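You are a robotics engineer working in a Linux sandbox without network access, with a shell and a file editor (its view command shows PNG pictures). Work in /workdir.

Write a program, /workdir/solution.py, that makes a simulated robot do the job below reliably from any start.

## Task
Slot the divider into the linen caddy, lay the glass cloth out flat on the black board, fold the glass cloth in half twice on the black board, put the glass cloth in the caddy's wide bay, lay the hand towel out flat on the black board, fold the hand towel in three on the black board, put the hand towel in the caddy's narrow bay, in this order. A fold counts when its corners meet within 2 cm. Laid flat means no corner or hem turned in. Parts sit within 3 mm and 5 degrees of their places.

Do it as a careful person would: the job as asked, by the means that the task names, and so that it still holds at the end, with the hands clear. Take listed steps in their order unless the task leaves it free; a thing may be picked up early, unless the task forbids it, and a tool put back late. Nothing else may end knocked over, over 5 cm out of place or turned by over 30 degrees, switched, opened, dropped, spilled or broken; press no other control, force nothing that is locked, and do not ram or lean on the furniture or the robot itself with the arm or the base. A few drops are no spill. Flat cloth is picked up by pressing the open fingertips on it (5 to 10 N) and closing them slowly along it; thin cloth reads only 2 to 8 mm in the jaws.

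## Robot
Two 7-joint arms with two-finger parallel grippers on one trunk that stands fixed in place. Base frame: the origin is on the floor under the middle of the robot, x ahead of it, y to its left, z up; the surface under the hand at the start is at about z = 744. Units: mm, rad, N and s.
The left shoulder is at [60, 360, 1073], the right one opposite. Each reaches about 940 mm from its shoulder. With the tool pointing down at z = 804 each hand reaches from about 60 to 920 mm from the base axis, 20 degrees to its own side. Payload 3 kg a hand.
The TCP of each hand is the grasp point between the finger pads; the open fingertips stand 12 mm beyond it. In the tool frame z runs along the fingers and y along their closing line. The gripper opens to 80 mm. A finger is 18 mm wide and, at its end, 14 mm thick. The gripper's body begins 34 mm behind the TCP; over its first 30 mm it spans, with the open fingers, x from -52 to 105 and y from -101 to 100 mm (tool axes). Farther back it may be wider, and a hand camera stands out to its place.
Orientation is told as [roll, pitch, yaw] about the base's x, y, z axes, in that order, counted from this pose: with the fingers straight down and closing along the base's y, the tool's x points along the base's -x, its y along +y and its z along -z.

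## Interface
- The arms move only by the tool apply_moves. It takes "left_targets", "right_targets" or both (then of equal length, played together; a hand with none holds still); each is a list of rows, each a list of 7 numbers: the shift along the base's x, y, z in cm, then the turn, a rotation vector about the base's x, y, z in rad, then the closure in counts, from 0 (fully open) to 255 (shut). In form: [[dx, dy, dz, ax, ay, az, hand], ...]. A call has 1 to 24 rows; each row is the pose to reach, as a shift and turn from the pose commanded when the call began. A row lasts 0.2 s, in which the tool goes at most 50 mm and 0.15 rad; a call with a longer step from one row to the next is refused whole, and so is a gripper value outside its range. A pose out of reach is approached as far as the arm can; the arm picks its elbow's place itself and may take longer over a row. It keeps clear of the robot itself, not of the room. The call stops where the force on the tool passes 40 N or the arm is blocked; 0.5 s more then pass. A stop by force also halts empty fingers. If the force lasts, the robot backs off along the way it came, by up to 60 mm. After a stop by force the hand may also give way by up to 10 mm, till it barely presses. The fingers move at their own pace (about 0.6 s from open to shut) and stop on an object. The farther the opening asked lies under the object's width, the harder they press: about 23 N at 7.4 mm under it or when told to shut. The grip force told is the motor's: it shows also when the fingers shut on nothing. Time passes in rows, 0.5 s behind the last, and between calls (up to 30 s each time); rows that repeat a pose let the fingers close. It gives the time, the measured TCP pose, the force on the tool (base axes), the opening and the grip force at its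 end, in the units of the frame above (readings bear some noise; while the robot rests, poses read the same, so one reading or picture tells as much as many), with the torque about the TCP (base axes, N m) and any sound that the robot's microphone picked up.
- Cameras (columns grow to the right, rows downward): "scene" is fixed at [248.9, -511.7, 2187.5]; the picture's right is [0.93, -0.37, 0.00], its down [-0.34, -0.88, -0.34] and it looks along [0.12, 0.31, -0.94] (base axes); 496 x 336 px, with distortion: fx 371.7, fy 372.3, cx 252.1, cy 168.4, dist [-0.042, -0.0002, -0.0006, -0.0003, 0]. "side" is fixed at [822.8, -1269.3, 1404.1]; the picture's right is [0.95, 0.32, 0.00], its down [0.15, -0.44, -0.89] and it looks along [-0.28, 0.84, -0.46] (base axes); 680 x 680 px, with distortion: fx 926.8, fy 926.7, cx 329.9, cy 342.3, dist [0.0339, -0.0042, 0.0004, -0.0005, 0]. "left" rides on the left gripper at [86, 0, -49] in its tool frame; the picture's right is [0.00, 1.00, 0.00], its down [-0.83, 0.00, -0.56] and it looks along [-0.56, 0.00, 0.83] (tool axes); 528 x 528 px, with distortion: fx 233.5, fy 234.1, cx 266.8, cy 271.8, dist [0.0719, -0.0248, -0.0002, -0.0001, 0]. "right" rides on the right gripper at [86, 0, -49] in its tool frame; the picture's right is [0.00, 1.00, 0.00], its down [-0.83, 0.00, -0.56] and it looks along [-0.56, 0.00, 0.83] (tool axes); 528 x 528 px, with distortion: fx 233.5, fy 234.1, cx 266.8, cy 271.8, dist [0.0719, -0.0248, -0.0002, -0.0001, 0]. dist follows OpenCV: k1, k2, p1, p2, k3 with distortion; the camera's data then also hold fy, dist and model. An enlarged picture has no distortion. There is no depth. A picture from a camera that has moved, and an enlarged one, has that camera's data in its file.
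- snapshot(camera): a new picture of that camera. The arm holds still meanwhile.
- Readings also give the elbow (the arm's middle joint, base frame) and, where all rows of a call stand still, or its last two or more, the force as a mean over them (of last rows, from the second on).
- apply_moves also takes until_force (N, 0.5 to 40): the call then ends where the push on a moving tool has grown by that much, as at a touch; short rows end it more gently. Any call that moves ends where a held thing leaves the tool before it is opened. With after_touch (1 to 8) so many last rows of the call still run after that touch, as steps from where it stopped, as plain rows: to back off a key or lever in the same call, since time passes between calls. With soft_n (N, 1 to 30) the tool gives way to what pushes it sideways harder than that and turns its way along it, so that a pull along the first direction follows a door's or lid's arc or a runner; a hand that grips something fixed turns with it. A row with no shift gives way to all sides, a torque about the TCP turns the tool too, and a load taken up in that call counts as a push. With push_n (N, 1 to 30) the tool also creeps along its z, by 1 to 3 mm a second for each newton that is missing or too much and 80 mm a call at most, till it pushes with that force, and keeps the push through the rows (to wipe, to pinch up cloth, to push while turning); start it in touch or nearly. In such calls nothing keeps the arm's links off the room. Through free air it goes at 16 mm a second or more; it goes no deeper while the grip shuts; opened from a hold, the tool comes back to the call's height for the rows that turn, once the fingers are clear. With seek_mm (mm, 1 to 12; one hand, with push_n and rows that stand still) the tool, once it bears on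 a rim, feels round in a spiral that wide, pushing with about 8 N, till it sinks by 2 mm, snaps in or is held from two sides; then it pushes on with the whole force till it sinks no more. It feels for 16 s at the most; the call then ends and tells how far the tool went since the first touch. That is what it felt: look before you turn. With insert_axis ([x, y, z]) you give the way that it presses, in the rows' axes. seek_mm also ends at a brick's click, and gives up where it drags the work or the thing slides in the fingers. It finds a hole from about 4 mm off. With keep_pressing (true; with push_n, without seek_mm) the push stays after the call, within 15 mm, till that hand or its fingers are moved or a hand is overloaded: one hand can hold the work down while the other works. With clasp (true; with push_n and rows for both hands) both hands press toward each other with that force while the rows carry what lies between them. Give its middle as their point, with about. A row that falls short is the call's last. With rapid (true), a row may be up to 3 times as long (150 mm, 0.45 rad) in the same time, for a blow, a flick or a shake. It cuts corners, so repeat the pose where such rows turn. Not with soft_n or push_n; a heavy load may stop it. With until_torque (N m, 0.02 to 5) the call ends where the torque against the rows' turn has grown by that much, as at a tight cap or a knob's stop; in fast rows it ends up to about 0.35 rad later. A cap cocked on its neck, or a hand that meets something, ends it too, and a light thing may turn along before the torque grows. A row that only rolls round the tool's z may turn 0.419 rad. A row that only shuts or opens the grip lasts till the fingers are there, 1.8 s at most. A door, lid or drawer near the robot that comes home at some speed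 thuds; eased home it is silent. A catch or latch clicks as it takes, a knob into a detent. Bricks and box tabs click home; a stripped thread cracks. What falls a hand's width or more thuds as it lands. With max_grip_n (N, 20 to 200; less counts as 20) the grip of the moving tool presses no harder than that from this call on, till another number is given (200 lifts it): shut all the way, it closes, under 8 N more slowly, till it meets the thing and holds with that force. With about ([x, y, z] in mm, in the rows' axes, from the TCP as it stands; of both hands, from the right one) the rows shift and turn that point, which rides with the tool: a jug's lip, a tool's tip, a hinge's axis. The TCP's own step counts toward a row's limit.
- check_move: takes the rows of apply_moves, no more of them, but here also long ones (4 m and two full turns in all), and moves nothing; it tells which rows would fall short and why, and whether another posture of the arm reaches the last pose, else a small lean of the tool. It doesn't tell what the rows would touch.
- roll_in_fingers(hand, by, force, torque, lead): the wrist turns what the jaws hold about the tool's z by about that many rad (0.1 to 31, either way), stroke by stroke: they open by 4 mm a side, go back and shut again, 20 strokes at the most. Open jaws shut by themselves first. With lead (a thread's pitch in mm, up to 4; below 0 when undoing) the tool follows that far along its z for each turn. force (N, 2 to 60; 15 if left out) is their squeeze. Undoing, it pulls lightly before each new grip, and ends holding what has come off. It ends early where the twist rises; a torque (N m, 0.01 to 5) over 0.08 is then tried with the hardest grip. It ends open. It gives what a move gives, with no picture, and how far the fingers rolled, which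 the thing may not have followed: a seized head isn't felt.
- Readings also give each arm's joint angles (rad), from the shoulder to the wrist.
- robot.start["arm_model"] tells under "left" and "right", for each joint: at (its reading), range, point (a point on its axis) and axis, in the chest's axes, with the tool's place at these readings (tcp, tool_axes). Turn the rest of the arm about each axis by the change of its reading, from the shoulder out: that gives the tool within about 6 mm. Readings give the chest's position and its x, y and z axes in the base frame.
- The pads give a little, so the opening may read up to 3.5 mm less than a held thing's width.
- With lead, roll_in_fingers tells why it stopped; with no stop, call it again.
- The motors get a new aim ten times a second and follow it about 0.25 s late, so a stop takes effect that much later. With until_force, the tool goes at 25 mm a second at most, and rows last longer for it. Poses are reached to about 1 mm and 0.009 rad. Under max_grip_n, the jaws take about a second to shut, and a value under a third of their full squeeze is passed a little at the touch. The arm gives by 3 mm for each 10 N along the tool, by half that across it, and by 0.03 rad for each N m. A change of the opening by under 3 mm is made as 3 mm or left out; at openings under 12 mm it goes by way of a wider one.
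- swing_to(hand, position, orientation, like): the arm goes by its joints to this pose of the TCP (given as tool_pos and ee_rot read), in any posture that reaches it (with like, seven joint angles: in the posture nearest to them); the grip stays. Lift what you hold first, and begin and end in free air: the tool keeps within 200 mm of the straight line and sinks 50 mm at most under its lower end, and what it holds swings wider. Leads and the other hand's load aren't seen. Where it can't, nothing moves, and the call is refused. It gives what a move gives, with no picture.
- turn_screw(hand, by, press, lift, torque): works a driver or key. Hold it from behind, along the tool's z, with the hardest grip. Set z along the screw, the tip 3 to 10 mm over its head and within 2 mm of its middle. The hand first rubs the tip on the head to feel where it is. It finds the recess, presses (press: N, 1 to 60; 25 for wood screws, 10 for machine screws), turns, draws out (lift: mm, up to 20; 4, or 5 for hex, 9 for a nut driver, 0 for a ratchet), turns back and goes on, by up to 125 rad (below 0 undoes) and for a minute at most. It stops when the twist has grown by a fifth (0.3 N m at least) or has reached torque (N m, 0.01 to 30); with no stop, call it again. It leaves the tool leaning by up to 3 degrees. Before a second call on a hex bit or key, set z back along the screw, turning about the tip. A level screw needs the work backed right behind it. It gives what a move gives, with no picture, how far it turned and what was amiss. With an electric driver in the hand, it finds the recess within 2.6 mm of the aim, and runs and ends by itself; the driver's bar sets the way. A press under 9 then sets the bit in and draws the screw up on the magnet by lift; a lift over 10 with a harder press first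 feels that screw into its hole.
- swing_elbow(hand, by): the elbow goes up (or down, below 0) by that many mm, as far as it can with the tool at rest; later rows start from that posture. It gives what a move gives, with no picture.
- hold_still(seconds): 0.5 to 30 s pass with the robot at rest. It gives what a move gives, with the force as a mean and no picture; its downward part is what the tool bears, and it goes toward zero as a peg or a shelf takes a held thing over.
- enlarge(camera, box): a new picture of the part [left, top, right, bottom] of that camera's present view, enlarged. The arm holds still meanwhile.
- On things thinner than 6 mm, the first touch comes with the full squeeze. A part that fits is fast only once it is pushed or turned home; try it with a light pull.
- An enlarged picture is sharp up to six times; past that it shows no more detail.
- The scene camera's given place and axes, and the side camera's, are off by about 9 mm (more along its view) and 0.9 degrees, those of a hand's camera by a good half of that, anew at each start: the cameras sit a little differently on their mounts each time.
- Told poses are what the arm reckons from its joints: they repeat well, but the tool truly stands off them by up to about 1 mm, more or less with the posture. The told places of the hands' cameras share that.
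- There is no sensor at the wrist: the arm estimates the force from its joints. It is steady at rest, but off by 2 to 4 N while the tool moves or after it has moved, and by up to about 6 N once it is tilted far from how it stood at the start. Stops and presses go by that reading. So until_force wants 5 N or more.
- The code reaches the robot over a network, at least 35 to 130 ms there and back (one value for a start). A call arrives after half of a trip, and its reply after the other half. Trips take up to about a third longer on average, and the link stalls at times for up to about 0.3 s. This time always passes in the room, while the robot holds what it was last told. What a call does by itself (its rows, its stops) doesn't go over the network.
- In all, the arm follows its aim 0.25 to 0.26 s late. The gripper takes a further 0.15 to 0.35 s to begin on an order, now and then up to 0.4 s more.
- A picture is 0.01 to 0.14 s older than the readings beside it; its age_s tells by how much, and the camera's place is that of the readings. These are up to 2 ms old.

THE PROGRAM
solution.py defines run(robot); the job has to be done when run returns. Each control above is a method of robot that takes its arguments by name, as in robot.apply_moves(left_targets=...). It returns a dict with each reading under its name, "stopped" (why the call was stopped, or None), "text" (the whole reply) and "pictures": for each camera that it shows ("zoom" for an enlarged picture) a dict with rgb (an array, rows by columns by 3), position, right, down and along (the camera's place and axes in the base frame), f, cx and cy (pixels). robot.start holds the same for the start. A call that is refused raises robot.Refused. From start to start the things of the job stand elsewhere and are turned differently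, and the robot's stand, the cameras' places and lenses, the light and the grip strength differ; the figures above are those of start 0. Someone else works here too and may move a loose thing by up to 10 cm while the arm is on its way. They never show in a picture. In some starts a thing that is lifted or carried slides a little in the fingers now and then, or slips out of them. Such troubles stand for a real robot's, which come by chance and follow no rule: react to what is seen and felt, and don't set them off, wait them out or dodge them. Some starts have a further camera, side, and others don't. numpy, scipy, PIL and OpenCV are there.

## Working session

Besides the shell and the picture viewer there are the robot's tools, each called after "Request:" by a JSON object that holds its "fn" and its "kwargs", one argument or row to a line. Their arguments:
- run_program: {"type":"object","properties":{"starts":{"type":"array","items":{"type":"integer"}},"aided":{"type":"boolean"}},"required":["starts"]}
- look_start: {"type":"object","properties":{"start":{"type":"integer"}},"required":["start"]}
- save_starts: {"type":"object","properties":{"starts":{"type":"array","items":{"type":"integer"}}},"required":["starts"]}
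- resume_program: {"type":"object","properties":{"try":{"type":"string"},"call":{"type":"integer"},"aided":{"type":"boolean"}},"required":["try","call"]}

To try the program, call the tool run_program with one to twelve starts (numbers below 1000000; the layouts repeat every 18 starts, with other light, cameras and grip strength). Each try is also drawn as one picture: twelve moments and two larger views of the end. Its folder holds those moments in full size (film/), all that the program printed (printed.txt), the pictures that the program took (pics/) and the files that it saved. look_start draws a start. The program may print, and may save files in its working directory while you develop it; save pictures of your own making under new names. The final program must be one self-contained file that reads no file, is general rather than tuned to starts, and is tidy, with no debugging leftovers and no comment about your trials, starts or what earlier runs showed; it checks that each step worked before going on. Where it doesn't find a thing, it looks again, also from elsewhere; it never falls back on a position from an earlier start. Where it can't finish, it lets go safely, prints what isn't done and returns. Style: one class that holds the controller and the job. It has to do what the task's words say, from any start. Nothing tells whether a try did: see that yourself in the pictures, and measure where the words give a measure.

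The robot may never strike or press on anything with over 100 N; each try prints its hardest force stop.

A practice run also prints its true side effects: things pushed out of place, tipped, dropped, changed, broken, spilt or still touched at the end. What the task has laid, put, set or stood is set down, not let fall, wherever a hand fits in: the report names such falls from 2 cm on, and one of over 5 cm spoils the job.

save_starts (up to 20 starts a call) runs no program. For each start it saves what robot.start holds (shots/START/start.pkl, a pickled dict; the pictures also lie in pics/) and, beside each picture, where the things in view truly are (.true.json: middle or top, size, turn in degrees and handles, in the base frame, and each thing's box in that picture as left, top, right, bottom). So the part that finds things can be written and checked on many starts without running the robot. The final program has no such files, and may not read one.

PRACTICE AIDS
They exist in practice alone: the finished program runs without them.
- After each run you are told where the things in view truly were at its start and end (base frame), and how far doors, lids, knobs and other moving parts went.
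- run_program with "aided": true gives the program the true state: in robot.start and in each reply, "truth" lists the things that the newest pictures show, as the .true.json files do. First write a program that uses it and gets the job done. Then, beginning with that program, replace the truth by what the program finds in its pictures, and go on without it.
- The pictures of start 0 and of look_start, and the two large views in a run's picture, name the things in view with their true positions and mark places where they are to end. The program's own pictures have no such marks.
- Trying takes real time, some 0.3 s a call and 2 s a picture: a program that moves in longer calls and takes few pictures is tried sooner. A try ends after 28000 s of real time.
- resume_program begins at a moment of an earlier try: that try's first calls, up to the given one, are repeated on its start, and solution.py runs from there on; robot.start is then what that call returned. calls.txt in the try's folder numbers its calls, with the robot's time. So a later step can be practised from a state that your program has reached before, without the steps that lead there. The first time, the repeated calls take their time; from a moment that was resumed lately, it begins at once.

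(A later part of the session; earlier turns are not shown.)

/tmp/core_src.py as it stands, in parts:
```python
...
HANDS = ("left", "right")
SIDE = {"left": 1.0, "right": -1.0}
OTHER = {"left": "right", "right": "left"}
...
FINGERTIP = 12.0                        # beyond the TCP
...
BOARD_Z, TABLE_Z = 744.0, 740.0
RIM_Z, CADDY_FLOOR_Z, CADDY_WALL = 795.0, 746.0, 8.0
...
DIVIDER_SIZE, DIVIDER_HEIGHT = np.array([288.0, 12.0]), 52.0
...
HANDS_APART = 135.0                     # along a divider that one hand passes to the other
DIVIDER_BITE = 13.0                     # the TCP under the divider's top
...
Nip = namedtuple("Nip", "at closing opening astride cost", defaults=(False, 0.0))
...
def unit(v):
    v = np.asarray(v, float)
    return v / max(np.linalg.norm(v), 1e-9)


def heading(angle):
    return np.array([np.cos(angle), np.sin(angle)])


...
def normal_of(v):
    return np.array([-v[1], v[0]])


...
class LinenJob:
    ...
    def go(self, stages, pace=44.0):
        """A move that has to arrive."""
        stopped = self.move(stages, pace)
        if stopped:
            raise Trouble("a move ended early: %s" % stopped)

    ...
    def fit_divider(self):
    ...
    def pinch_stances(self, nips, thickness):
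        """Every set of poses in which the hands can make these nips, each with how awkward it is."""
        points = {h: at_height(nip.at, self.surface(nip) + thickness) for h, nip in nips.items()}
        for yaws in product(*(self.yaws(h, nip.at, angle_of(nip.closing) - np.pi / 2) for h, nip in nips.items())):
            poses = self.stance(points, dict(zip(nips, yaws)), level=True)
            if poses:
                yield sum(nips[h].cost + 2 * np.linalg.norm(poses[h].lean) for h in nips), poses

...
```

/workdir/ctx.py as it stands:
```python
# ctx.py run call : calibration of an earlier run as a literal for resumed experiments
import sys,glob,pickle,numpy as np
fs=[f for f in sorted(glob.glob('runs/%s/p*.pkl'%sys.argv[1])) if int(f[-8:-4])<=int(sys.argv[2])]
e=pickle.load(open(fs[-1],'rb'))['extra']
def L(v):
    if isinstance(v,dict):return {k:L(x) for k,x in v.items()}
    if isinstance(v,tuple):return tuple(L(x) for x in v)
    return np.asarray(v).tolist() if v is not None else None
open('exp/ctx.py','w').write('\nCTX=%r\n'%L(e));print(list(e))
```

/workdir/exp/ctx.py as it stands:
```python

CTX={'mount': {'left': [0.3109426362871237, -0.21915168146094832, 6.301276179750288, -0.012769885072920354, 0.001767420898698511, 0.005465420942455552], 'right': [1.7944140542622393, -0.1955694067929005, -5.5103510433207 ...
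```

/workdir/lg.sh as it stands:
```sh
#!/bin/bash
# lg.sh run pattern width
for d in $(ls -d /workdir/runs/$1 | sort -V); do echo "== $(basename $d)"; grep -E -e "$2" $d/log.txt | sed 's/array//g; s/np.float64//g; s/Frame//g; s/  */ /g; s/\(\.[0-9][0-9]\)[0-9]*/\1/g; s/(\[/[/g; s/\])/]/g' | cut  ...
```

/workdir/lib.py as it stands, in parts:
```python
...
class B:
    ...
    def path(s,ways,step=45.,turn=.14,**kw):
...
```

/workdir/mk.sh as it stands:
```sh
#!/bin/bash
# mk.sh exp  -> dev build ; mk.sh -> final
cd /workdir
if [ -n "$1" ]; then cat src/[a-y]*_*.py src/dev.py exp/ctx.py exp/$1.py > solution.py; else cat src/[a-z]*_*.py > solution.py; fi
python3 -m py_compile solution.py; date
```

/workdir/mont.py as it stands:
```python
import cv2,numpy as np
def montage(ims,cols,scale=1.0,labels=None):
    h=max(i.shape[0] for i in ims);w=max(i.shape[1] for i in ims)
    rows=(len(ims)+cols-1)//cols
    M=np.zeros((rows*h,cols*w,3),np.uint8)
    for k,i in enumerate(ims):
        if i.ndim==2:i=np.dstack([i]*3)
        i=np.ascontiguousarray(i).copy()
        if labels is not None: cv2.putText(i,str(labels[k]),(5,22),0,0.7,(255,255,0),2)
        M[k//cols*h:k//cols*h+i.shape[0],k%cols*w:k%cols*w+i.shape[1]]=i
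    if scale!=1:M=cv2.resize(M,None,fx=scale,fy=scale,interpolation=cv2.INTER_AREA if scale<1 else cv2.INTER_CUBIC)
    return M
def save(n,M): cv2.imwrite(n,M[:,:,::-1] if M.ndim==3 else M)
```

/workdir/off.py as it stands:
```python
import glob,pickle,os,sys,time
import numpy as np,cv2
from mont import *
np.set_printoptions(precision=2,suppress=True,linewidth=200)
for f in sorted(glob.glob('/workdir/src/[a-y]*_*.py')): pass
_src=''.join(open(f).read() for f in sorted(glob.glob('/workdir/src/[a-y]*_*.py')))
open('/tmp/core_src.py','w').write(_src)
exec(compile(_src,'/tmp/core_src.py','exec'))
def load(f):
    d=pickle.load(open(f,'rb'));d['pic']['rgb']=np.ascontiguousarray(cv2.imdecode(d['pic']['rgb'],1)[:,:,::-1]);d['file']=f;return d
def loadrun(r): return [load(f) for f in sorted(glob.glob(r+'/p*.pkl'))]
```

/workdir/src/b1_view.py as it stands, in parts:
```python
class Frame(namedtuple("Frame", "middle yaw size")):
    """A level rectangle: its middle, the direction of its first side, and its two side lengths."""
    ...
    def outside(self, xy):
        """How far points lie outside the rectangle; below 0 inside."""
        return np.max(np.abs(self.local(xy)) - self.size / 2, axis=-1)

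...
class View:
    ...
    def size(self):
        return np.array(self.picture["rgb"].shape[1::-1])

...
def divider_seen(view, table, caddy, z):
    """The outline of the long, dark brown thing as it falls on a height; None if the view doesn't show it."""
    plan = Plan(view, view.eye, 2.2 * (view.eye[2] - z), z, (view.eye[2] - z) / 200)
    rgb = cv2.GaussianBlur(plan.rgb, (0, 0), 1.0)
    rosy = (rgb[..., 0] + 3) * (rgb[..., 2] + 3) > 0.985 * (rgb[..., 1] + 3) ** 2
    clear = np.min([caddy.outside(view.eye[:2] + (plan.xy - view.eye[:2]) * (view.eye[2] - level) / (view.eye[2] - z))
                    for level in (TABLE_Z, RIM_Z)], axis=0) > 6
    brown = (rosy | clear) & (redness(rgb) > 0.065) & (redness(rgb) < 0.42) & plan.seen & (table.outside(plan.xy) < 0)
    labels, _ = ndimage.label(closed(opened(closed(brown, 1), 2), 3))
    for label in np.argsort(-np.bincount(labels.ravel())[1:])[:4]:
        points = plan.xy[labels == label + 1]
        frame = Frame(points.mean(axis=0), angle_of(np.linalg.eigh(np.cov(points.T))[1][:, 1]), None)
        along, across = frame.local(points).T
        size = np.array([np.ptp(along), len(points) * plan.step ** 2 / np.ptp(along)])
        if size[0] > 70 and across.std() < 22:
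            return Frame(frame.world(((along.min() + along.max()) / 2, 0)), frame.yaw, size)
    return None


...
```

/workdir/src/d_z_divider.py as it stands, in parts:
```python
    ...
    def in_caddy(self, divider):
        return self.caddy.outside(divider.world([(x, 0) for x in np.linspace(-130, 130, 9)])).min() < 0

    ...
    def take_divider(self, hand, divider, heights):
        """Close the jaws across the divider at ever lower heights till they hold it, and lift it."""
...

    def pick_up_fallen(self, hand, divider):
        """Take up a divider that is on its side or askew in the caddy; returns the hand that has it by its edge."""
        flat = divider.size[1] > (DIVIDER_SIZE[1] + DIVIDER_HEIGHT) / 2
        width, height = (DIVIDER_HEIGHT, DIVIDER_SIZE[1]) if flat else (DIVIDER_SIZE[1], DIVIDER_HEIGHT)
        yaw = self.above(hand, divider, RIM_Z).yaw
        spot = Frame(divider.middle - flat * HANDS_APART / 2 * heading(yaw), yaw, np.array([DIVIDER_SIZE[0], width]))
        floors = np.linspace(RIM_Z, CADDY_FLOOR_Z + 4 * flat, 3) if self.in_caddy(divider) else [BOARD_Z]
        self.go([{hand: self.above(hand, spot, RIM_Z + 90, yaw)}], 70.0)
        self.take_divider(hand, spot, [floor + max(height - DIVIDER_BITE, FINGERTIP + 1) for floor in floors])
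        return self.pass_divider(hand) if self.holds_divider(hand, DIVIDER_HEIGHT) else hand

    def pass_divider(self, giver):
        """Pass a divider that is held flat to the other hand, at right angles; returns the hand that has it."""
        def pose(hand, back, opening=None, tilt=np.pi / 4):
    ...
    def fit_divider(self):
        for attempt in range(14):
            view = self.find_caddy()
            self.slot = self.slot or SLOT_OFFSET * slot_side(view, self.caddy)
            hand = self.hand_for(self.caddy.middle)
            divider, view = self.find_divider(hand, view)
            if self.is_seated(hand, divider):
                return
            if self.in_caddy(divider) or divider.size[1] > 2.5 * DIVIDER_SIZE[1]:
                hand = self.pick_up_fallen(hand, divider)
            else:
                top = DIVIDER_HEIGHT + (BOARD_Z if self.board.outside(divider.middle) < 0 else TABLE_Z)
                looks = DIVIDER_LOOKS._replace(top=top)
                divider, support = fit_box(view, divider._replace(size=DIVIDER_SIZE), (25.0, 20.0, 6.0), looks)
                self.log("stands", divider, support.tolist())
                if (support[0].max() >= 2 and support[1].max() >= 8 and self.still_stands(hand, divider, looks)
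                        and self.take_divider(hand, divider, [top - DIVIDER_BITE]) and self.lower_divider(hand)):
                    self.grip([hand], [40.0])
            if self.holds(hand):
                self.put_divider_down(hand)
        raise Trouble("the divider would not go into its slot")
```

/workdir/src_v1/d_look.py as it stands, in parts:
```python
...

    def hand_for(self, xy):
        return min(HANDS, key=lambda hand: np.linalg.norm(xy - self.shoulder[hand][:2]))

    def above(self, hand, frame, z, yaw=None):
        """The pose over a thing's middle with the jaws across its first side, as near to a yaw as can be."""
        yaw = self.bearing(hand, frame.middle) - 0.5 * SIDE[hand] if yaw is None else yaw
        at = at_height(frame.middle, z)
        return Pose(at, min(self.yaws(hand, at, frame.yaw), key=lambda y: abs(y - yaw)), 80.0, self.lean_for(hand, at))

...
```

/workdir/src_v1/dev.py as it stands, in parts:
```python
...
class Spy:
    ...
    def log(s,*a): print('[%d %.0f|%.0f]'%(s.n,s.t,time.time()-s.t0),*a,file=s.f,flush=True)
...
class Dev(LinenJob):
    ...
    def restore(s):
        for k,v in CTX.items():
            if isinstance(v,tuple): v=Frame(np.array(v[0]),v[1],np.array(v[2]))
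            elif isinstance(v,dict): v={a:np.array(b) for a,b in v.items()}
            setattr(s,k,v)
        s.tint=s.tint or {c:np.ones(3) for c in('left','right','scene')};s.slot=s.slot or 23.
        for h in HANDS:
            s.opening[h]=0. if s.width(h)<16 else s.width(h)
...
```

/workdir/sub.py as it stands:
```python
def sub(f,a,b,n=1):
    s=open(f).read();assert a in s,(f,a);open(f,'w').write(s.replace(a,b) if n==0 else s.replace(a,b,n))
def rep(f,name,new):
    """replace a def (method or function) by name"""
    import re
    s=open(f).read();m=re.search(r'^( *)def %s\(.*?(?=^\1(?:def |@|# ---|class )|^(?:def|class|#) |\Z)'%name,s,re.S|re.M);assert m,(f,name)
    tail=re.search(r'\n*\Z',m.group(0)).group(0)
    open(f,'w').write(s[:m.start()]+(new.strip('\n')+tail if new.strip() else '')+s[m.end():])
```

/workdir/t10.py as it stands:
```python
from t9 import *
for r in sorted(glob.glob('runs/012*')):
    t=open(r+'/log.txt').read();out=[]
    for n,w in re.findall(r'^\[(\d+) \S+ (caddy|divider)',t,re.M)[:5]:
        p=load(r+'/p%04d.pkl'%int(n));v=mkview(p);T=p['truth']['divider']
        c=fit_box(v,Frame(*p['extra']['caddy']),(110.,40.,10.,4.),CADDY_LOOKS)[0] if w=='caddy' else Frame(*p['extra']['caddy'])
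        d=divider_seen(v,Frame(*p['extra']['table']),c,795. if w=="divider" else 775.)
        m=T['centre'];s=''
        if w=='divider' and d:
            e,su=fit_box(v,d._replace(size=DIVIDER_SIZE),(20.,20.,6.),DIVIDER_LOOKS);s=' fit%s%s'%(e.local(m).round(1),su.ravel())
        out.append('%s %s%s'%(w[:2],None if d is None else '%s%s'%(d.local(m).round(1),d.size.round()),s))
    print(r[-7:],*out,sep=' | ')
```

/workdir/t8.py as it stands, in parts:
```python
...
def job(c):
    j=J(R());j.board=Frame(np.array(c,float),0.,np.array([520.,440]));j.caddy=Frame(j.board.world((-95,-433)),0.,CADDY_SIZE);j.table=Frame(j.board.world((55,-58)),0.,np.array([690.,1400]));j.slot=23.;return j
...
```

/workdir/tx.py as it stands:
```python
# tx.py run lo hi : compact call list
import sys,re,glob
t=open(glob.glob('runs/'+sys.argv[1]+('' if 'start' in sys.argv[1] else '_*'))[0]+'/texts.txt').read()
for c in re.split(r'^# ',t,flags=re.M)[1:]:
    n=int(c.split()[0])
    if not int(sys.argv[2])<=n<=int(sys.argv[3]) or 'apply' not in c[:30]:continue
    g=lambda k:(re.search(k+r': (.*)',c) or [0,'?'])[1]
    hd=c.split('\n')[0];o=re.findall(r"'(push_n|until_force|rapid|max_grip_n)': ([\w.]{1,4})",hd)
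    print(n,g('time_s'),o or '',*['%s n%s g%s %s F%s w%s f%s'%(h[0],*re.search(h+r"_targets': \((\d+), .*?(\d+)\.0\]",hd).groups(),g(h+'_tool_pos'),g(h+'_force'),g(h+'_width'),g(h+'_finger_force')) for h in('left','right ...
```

View /workdir/view/a.png

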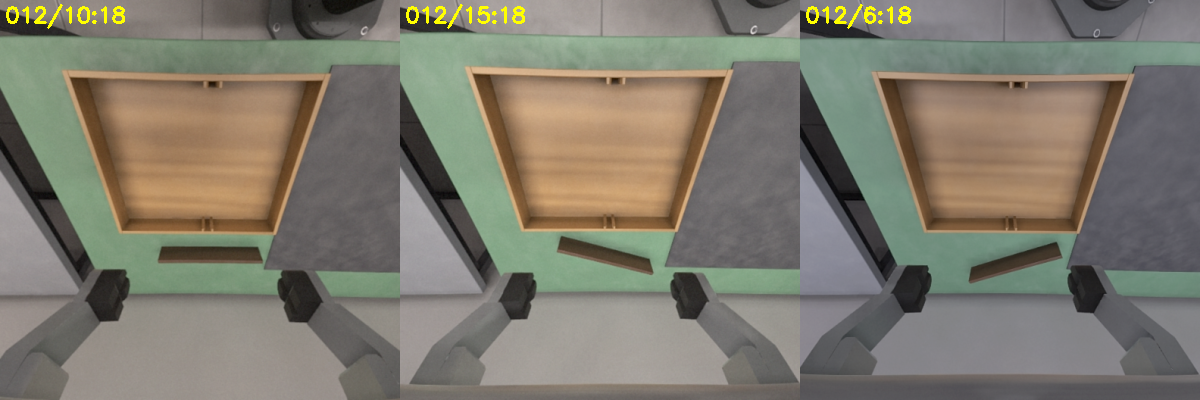

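```bash
cd /workdir && sed -i 's/if size\[0\] > 70 and across.std() < 22:/if size[0] > 100 and across.std() < 35:/' src/b1_view.py && python3 t10.py | sed 's/  */ /g' | cut -c1-50 | grep -E 't10|t15|t6'
cat > exp/e12.py <<'E'
class Exp(Dev):
    def main(s):
        s.restore();s.fit_divider();s.log(s.T['divider'])
E
python3 ctx.py 012_start8 32; ./mk.sh e12
```

```text
start10 | ca None | di [16.7 3.7][250. 11.] fit[0.
start15 | ca None | di [2.3 1.3][281. 9.] fit[0.8 
_start6 | ca None | di [ 8.9 -0.2][262. 8.] fit[-1
['mount', 'tint', 'table', 'board', 'caddy', 'slot', 'heap']
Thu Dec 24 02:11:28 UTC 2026
```

Request:
{"fn": "resume_program", "kwargs": {
  "try": "012_start8",
  "call": 32,
  "aided": true
}}

```text
start 8: the program ran to its end; ended at 186 s after 68 calls; force stops 0; side effects: none; picture: runs/020_start8/film.png
truly, at the start (base frame, mm): divider middle [725.0, -734.0, 766.0], turned -3.0 degrees; glass cloth middle [487.0, 71.0, 767.0], its own corners [[503.0, 39.0, 741.0], [466.0, -34.0, 741.0], [548.0, 44.0, 741.0], [466.0, 146.0, 741.0]], 13% lying open; black board top [575.0, -322.0, 744.0], turned -90.0 degrees; caddy's wide bay top [480.0, -836.0, 746.0], turned -90.0 degrees; hand towel middle [747.0, 57.0, 762.0], its own corners [[773.0, 48.0, 743.0], [792.0, -41.0, 771.0], [820.0, 15.0, 763.0], [746.0, 189.0, 745.0]], 27% lying open; caddy's narrow bay top [480.0, -651.0, 746.0], turned -90.0 degrees; linen caddy middle [480.0, -755.0, 767.0], turned -90.0 degrees
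truly, at the end (base frame, mm): divider middle [482.0, -733.0, 772.0], turned -90.0 degrees; glass cloth middle [459.0, 133.0, 760.0], its own corners [[429.0, 98.0, 741.0], [370.0, 47.0, 747.0], [493.0, 70.0, 741.0], [474.0, 208.0, 741.0]], 19% lying open; black board top [575.0, -322.0, 744.0], turned -90.0 degrees; caddy's wide bay top [482.0, -837.0, 746.0], turned -90.0 degrees; hand towel middle [747.0, 57.0, 762.0], its own corners [[773.0, 48.0, 743.0], [792.0, -41.0, 771.0], [820.0, 15.0, 763.0], [746.0, 189.0, 745.0]], 27% lying open; caddy's narrow bay top [481.0, -652.0, 746.0], turned -90.0 degrees; linen caddy middle [482.0, -756.0, 767.0], turned -90.0 degrees
```

```bash
cd /workdir && ./lg.sh '020*' . 150
```

```text
== 020_start8
[2 53|3] caddy (middle=[ 478.9, -756.9], yaw=(0.00), size=[306., 374.]) [[25, 21], [20, 20]]
[4 56|9] divider (middle=[ 498.2, -712.8], yaw=-2.87, size=[297.7, 50.1])
[7 62|17] gripped 0.0 26.4 [-0.4 0.4 0.3]
[10 66|23] gripped 51.1 33.6 [0. 1.7 0.8]
[18 94|102] STOPPED stopped in row 3 (right hand): the held thing left the tool; the commanded pose is now the measured one
[21 98|111] caddy (middle=[ 478.5, -756.6], yaw=(0.00), size=[306., 374.]) [[25, 25], [20, 20]]
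[23 101|117] divider (middle=[ 470.6, -336.3], yaw=1.51, size=[254.8, 49.5])
[25 103|121] divider (middle=[ 474.8, -322.5], yaw=1.51, size=[261.7, 49.7])
[28 110|131] gripped 51.6 33.9 [ 0.1 -0.3 0.7]
[37 139|197] STOPPED stopped in row 1 (left hand): the force on the tool changed by as much as was asked; the commanded pose now lies on the row's lin
[40 145|206] caddy (middle=[ 479. , -756.6], yaw=(0.00), size=[306., 374.]) [[25, 25], [20, 20]]
[48 155|227] divider (middle=[ 486.5, -280.1], yaw=1.57, size=[279.6, 14.9])
[48 155|227] stands (middle=[ 486.7, -275.5], yaw=(1.57), size=[288., 12.]) [[0, 3], [16, 16]]
[50 158|232] close look [-0. -0.8] [[0, 0], [8, 8]]
[52 160|236] gripped 11.8 34.1 [-0.9 0.3 -0.2]
[55 165|248] hover look [15. 12.]
[59 173|267] lowered [ 479.7 -733.1 784.1] [-2.3 1. 6.3]
[62 176|274] caddy (middle=[ 478.3, -757.4], yaw=(0.00), size=[306., 374.]) [[25, 25], [20, 20]]
[64 178|279] divider (middle=[ 478.2, -734.2], yaw=-3.13, size=[283.6, 12.4])
[67 185|289] pressed -0.79 [-1.3 1.4 8.6] [22.9 23.4]
[68 186|291] {'name': 'divider', 'centre': [482.0, -733.0, 772.0], 'size': [12.0, 288.0, 52.0], 'yaw': -90.0, 'tilt': 180, 'foot_top_z': [746.0, 798.0
[68 186|291] END
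```

View /workdir/runs/020_start8/film.png

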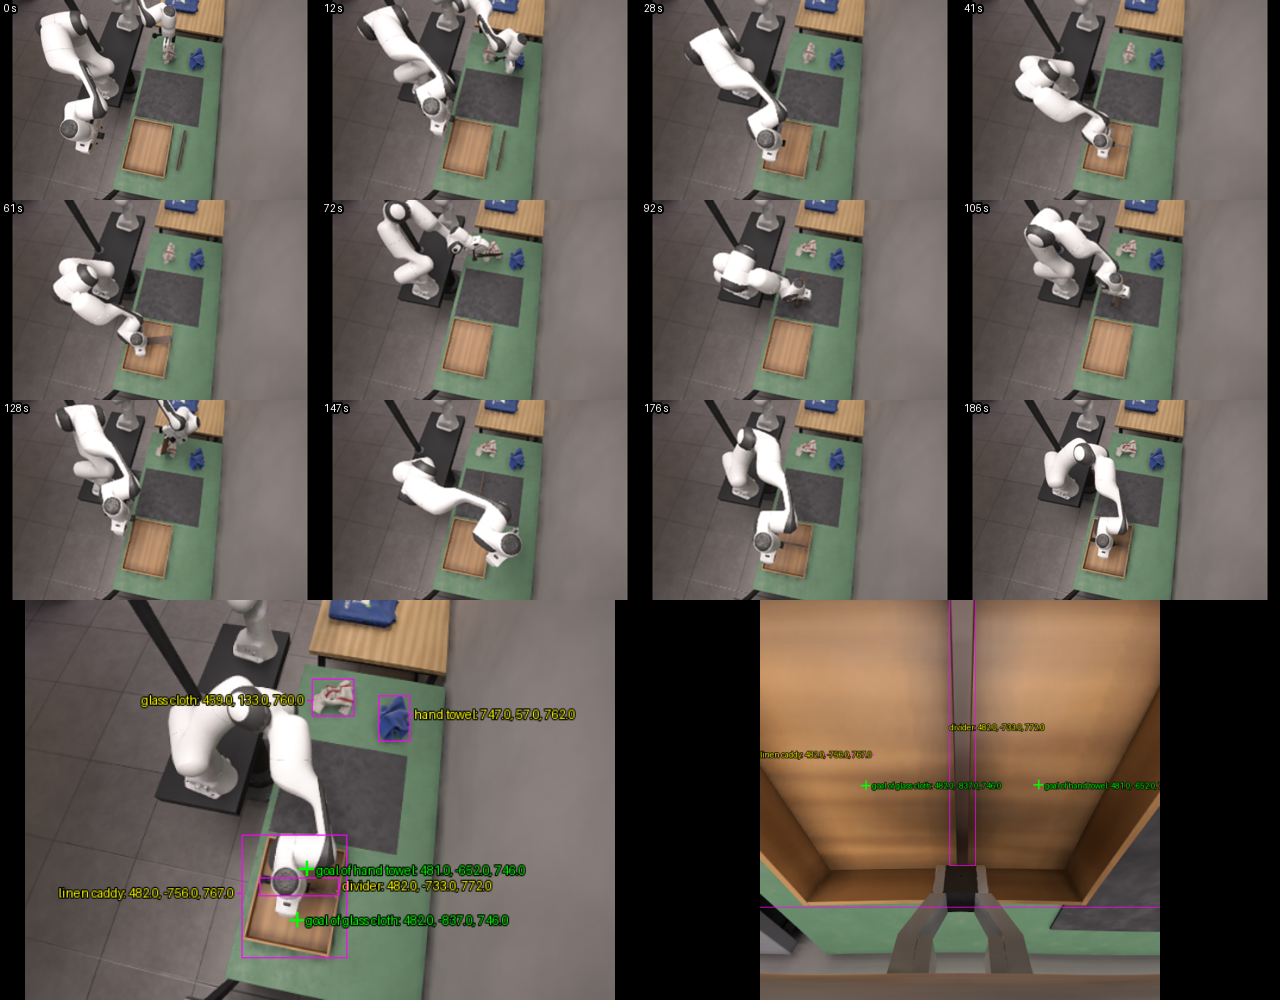

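```bash
cd /workdir && python3 tx.py 020 12 19 | cut -c1-150; python3 tx.py 020 30 37 | cut -c1-150; grep -E '^#|^T glass' runs/020_start8/texts.txt | awk '/^#/{n=$2} /^T/{if($0!=l)print n,$0; l=$0}' | head
```

```text
12 72.1  r n23 g255 [460.6, -67.4, 952.8] F[-0.1, 0.8, 0.6] w51.1 f33.7 
13 77.5  l n24 g0 [468.9, 68.2, 962.6] F[2.4, 0.0, -0.7] w80.0 f0.0 
14 79.2  l n2 g255 [469.1, 68.2, 962.4] F[2.2, -0.2, 0.0] w0.0 f23.6 
15 83.2  l n17 g0 [352.6, 632.7, 1080.0] F[2.6, 1.1, 0.4] w80.0 f0.0 
16 87.1  r n17 g255 [485.9, -368.1, 892.7] F[-0.5, 1.4, 0.9] w51.1 f34.2 
17 92.5 [('until_force', '8.0')] r n24 g255 [485.6, -368.8, 774.8] F[-0.7, 0.2, 0.6] w51.4 f33.8 
18 93.6 [('until_force', '8.0')] r n4 g255 [486.3, -367.7, 769.6] F[-0.3, -0.7, 0.8] w0.0 f19.2 STOP
19 95.0  r n2 g134 [486.0, -367.7, 769.1] F[-0.6, 0.7, 0.8] w38.0 f0.1 
30 115.1  r n15 g255 [460.0, -67.7, 952.9] F[-0.8, 1.8, -0.3] w51.6 f33.8 
31 120.5  l n24 g0 [468.9, 67.7, 963.0] F[-0.5, 0.7, -1.4] w80.0 f0.0 
32 122.2  l n2 g255 [470.1, 67.8, 961.9] F[2.3, 1.8, -1.3] w12.0 f33.7 
33 123.8  r n1 g0 [458.8, -68.1, 954.4] F[-0.3, 0.4, 1.2] w79.6 f0.1 
34 128.5  r n17 g0 [354.8, -631.5, 1078.7] F[-0.8, 0.1, 1.6] w79.6 f0.1 
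35 132.7  l n18 g255 [486.0, -278.0, 892.1] F[0.3, 1.8, 1.2] w11.8 f34.2 
36 138.0 [('until_force', '8.0')] l n24 g255 [486.9, -279.5, 781.5] F[1.7, 2.7, 7.6] w11.8 f34.1 
37 139.1 [('until_force', '8.0')] l n1 g255 [487.0, -279.6, 781.6] F[0.9, 0.6, -1.1] w11.8 f34.1 STOP
1 T glass cloth [[503.0, 39.0, 741.0], [466.0, -34.0, 741.0], [548.0, 44.0, 741.0], [466.0, 146.0, 741.0]]
12 T glass cloth [[495.0, 64.0, 741.0], [465.0, -11.0, 747.0], [558.0, 51.0, 741.0], [476.0, 178.0, 743.0]]
13 T glass cloth [[495.0, 64.0, 741.0], [465.0, -11.0, 747.0], [558.0, 51.0, 741.0], [477.0, 178.0, 742.0]]
16 T glass cloth [[429.0, 98.0, 741.0], [370.0, 47.0, 747.0], [493.0, 70.0, 741.0], [474.0, 208.0, 741.0]]
```

```bash
cd /workdir && cat > /tmp/ed.py <<'E'
import sys;sys.path.insert(0,'/workdir')
from sub import *
f='/workdir/src/d_z_divider.py'
rep(f,'pick_up_fallen','''
    def pick_up_fallen(self, hand, divider):
        """Take up a divider that is on its side or askew in the caddy; returns the hand that has it then."""
        flat = divider.size[1] > 2.5 * DIVIDER_SIZE[1]
        width, height = (DIVIDER_HEIGHT, DIVIDER_SIZE[1]) if flat else (DIVIDER_SIZE[1], DIVIDER_HEIGHT)
        passes = flat and not self.in_caddy(divider)
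        yaw = self.above(hand, divider, RIM_Z).yaw
        spot = Frame(divider.middle - passes * 0.4 * HANDS_APART * heading(yaw), yaw, np.array([DIVIDER_SIZE[0], width]))
        floors = np.linspace(RIM_Z, CADDY_FLOOR_Z + 4 * flat, 3) if self.in_caddy(divider) else [self.level(spot.middle)]
        self.go([{hand: self.above(hand, spot, RIM_Z + 90, yaw)}], 70.0)
        taken = self.take_divider(hand, spot, [floor + max(height - DIVIDER_BITE, FINGERTIP + 1) for floor in floors])
        return self.pass_divider(hand) if taken and passes else hand
''')
sub(f,'top = DIVIDER_HEIGHT + (BOARD_Z if self.board.outside(divider.middle) < 0 else TABLE_Z)','top = DIVIDER_HEIGHT + self.level(divider.middle)')
sub('/workdir/src/d_look.py','''    def hand_for(self''','''    def level(self, xy, margin=0.0):
        """The height of what lies under the highest of some points."""
        return BOARD_Z if np.min(self.board.outside(xy)) < margin else TABLE_Z

    def hand_for(self''')
E
python3 /tmp/ed.py; python3 ov.py 7 200 012 0 3 4 6 10 14 15 16 1
```

```text
(no output)
```

View /workdir/view/a.png

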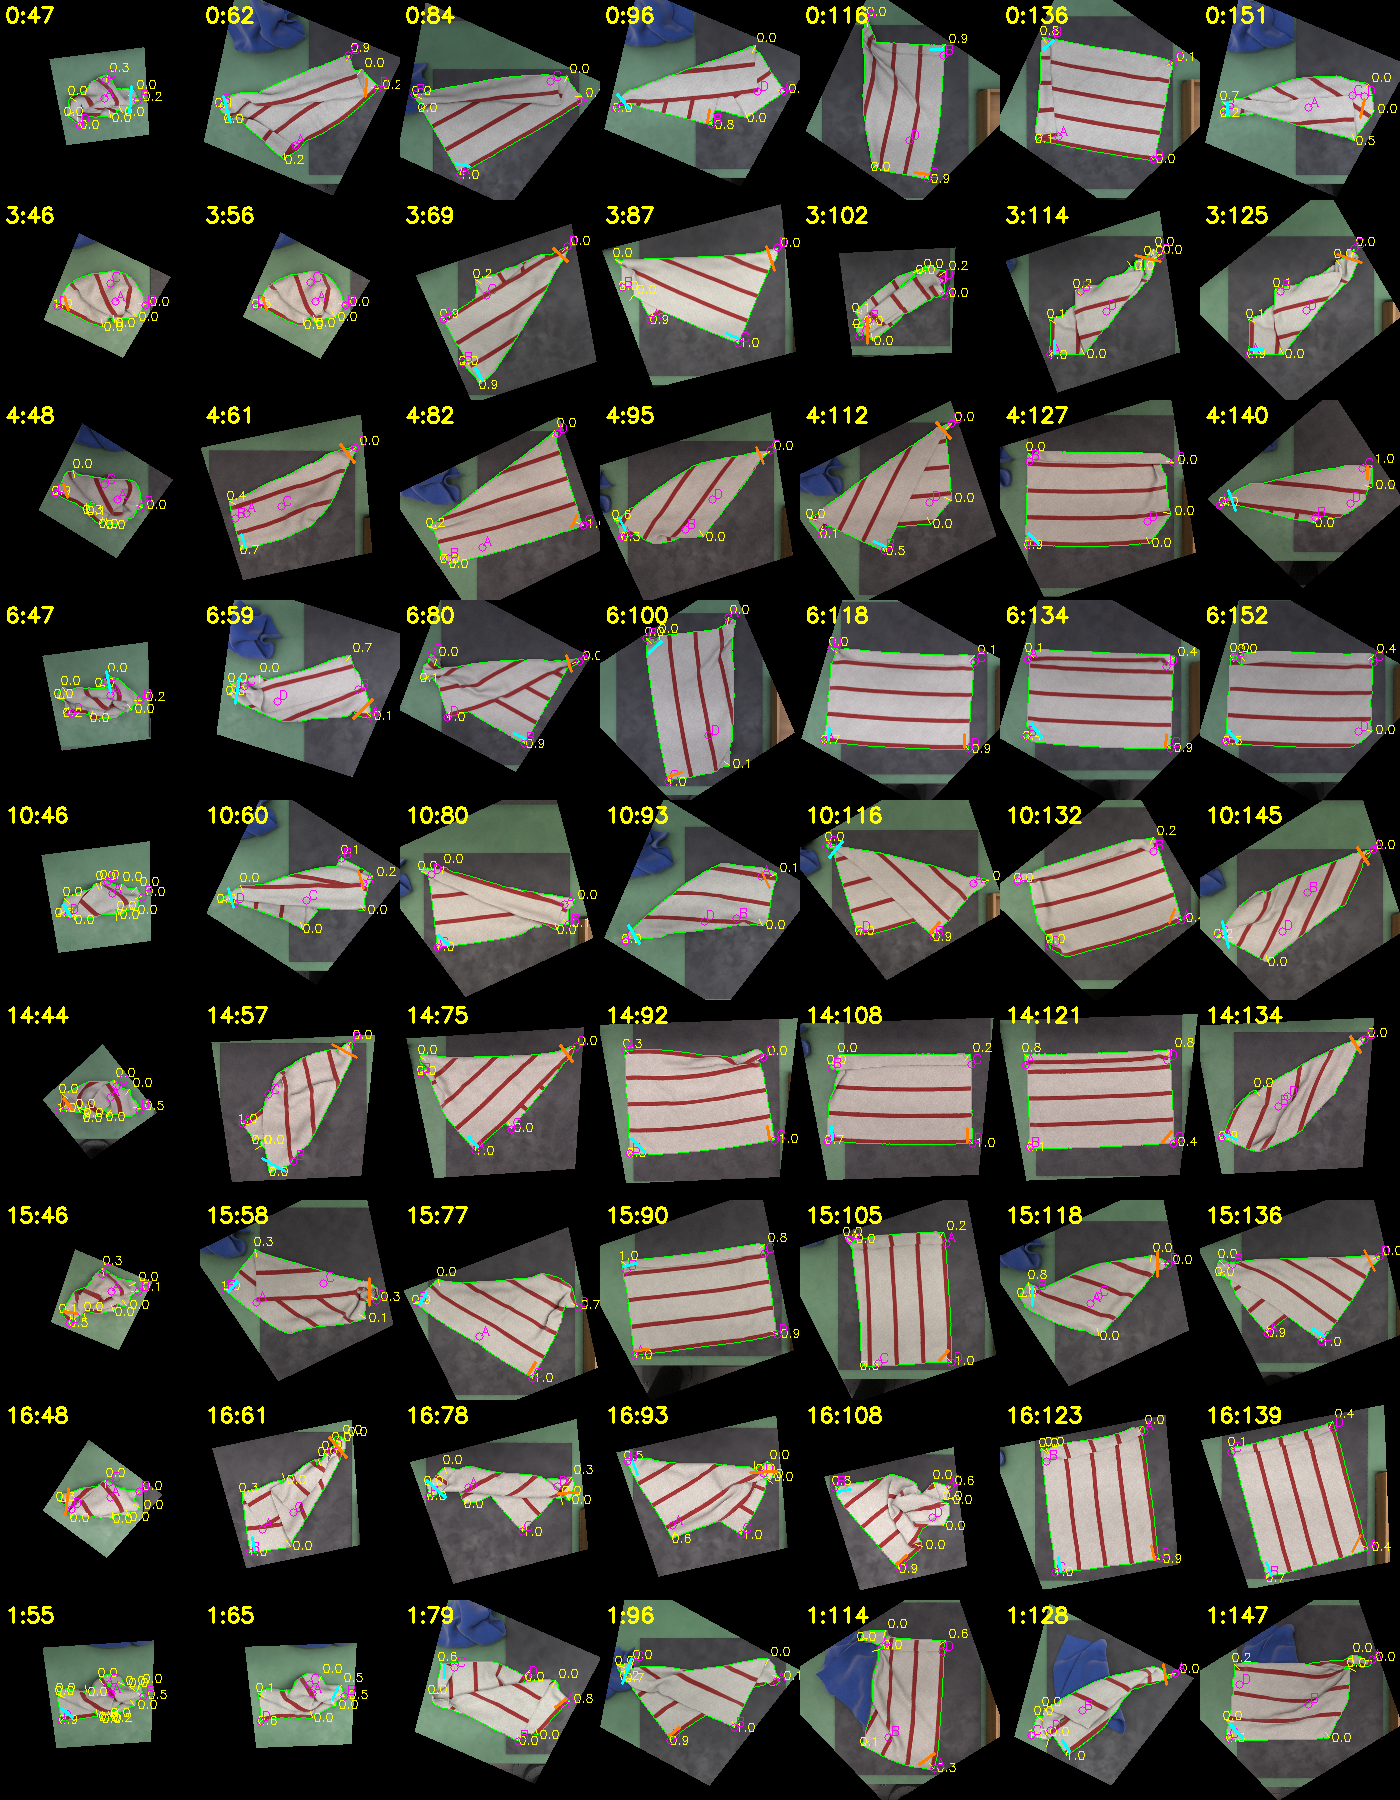

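```bash
cd /workdir && cat t8.py | head -20; cat > t12.py <<'E'
from off import *
src=open('t8.py').read().split("if __name__")[0];exec(src)
j=job((625,-1200));rng=np.random.default_rng(0);R=[]
t0=time.time()
for i in range(900):
    c=np.array([rng.uniform(380,760),rng.uniform(-380,300)]);a=np.pi/2+rng.uniform(-1.7,1.7);sp=rng.choice([218,278]);e=heading(a)
    P={h:c+SIDE[h]*sp/2*e for h in HANDS}
    st=max(np.linalg.norm(P[h]-j.shoulder[h][:2]) for h in HANDS);mn=min(np.linalg.norm(P[h]-j.shoulder[h][:2]) for h in HANDS)
    g=min(SIDE[h]*-(P[OTHER[h]]-P[h])@normal_of(unit(P[h]-j.shoulder[h][:2])) if (P[OTHER[h]]-P[h])@(P[h]-j.shoulder[h][:2])<0 else sp for h in HANDS)
    o=[c_ for c_,p in j.pinch_stances({h:Nip(P[h],normal_of(e),40.) for h in HANDS},2.)]
    R.append((st,mn,g,min(o,default=9)))
R=np.array(R);print(time.time()-t0)
for lo in range(-20,260,20):
    m=(R[:,2]>=lo)&(R[:,2]<lo+20)&(R[:,0]<780)&(R[:,1]>330);print('gap',lo,m.sum(),(R[m,3]<9).mean().round(2) if m.any() else '',end=' | ')
print()
for lo in range(760,920,20):
    m=(R[:,0]>=lo)&(R[:,0]<lo+20)&(R[:,2]>190)&(R[:,1]>330);print('far',lo,m.sum(),(R[m,3]<9).mean().round(2) if m.any() else '',end=' | ')
E
python3 t12.py
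```

```text
from off import *
class R:
    start=pickle.load(open('shots/0/start.pkl','rb'))
class J(LinenJob):
    out=[]
    def log(s,*a):
        if a[0]=='first fold?':s.out.append('%d/%d:%s,%s'%(a[1],a[2],*['%.1f'%x if x is not None else '-' for x in a[3:]]))
    def dbg(s,*a,**k):pass
def job(c):
    j=J(R());j.board=Frame(np.array(c,float),0.,np.array([520.,440]));j.caddy=Frame(j.board.world((-95,-433)),0.,CADDY_SIZE);j.table=Frame(j.board.world((55,-58)),0.,np.array([690.,1400]));j.slot=23.;return j
BOARDS=[(525,28),(675,-22),(625,-272),(525,-222),(575,-22),(625,28),(575,-322),(525,-72),(525,-372),(625,-222),(525,-272)]
if __name__=='__main__':
  for c in BOARDS:
    j=job(c)
    for cl in(GLASS_CLOTH,HAND_TOWEL):
        t=time.time();j.out=[];pl=j.plan_place(cl.long,cl.short,True);p=j.plan_first_fold(cl,pl.corners())
        print(c,cl.name[0],pl.middle-c,'%.2f'%pl.yaw,*j.out,'%.1fs'%(time.time()-t))
4.7949817180633545
gap -20 1 1.0 | gap 0 7 0.86 | gap 20 11 0.91 | gap 40 12 0.83 | gap 60 14 0.86 | gap 80 15 0.87 | gap 100 23 1.0 | gap 120 33 1.0 | gap 140 38 1.0 | gap 160 38 1.0 | gap 180 57 1.0 | gap 200 164 1.0 | gap 220 15 1.0 | gap 240 38 1.0 | 
far 760 23 1.0 | far 780 28 0.79 | far 800 30 0.5 | far 820 18 0.0 | far 840 12 0.0 | far 860 12 0.0 | far 880 10 0.0 | far 900 10 0.0 | 
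```

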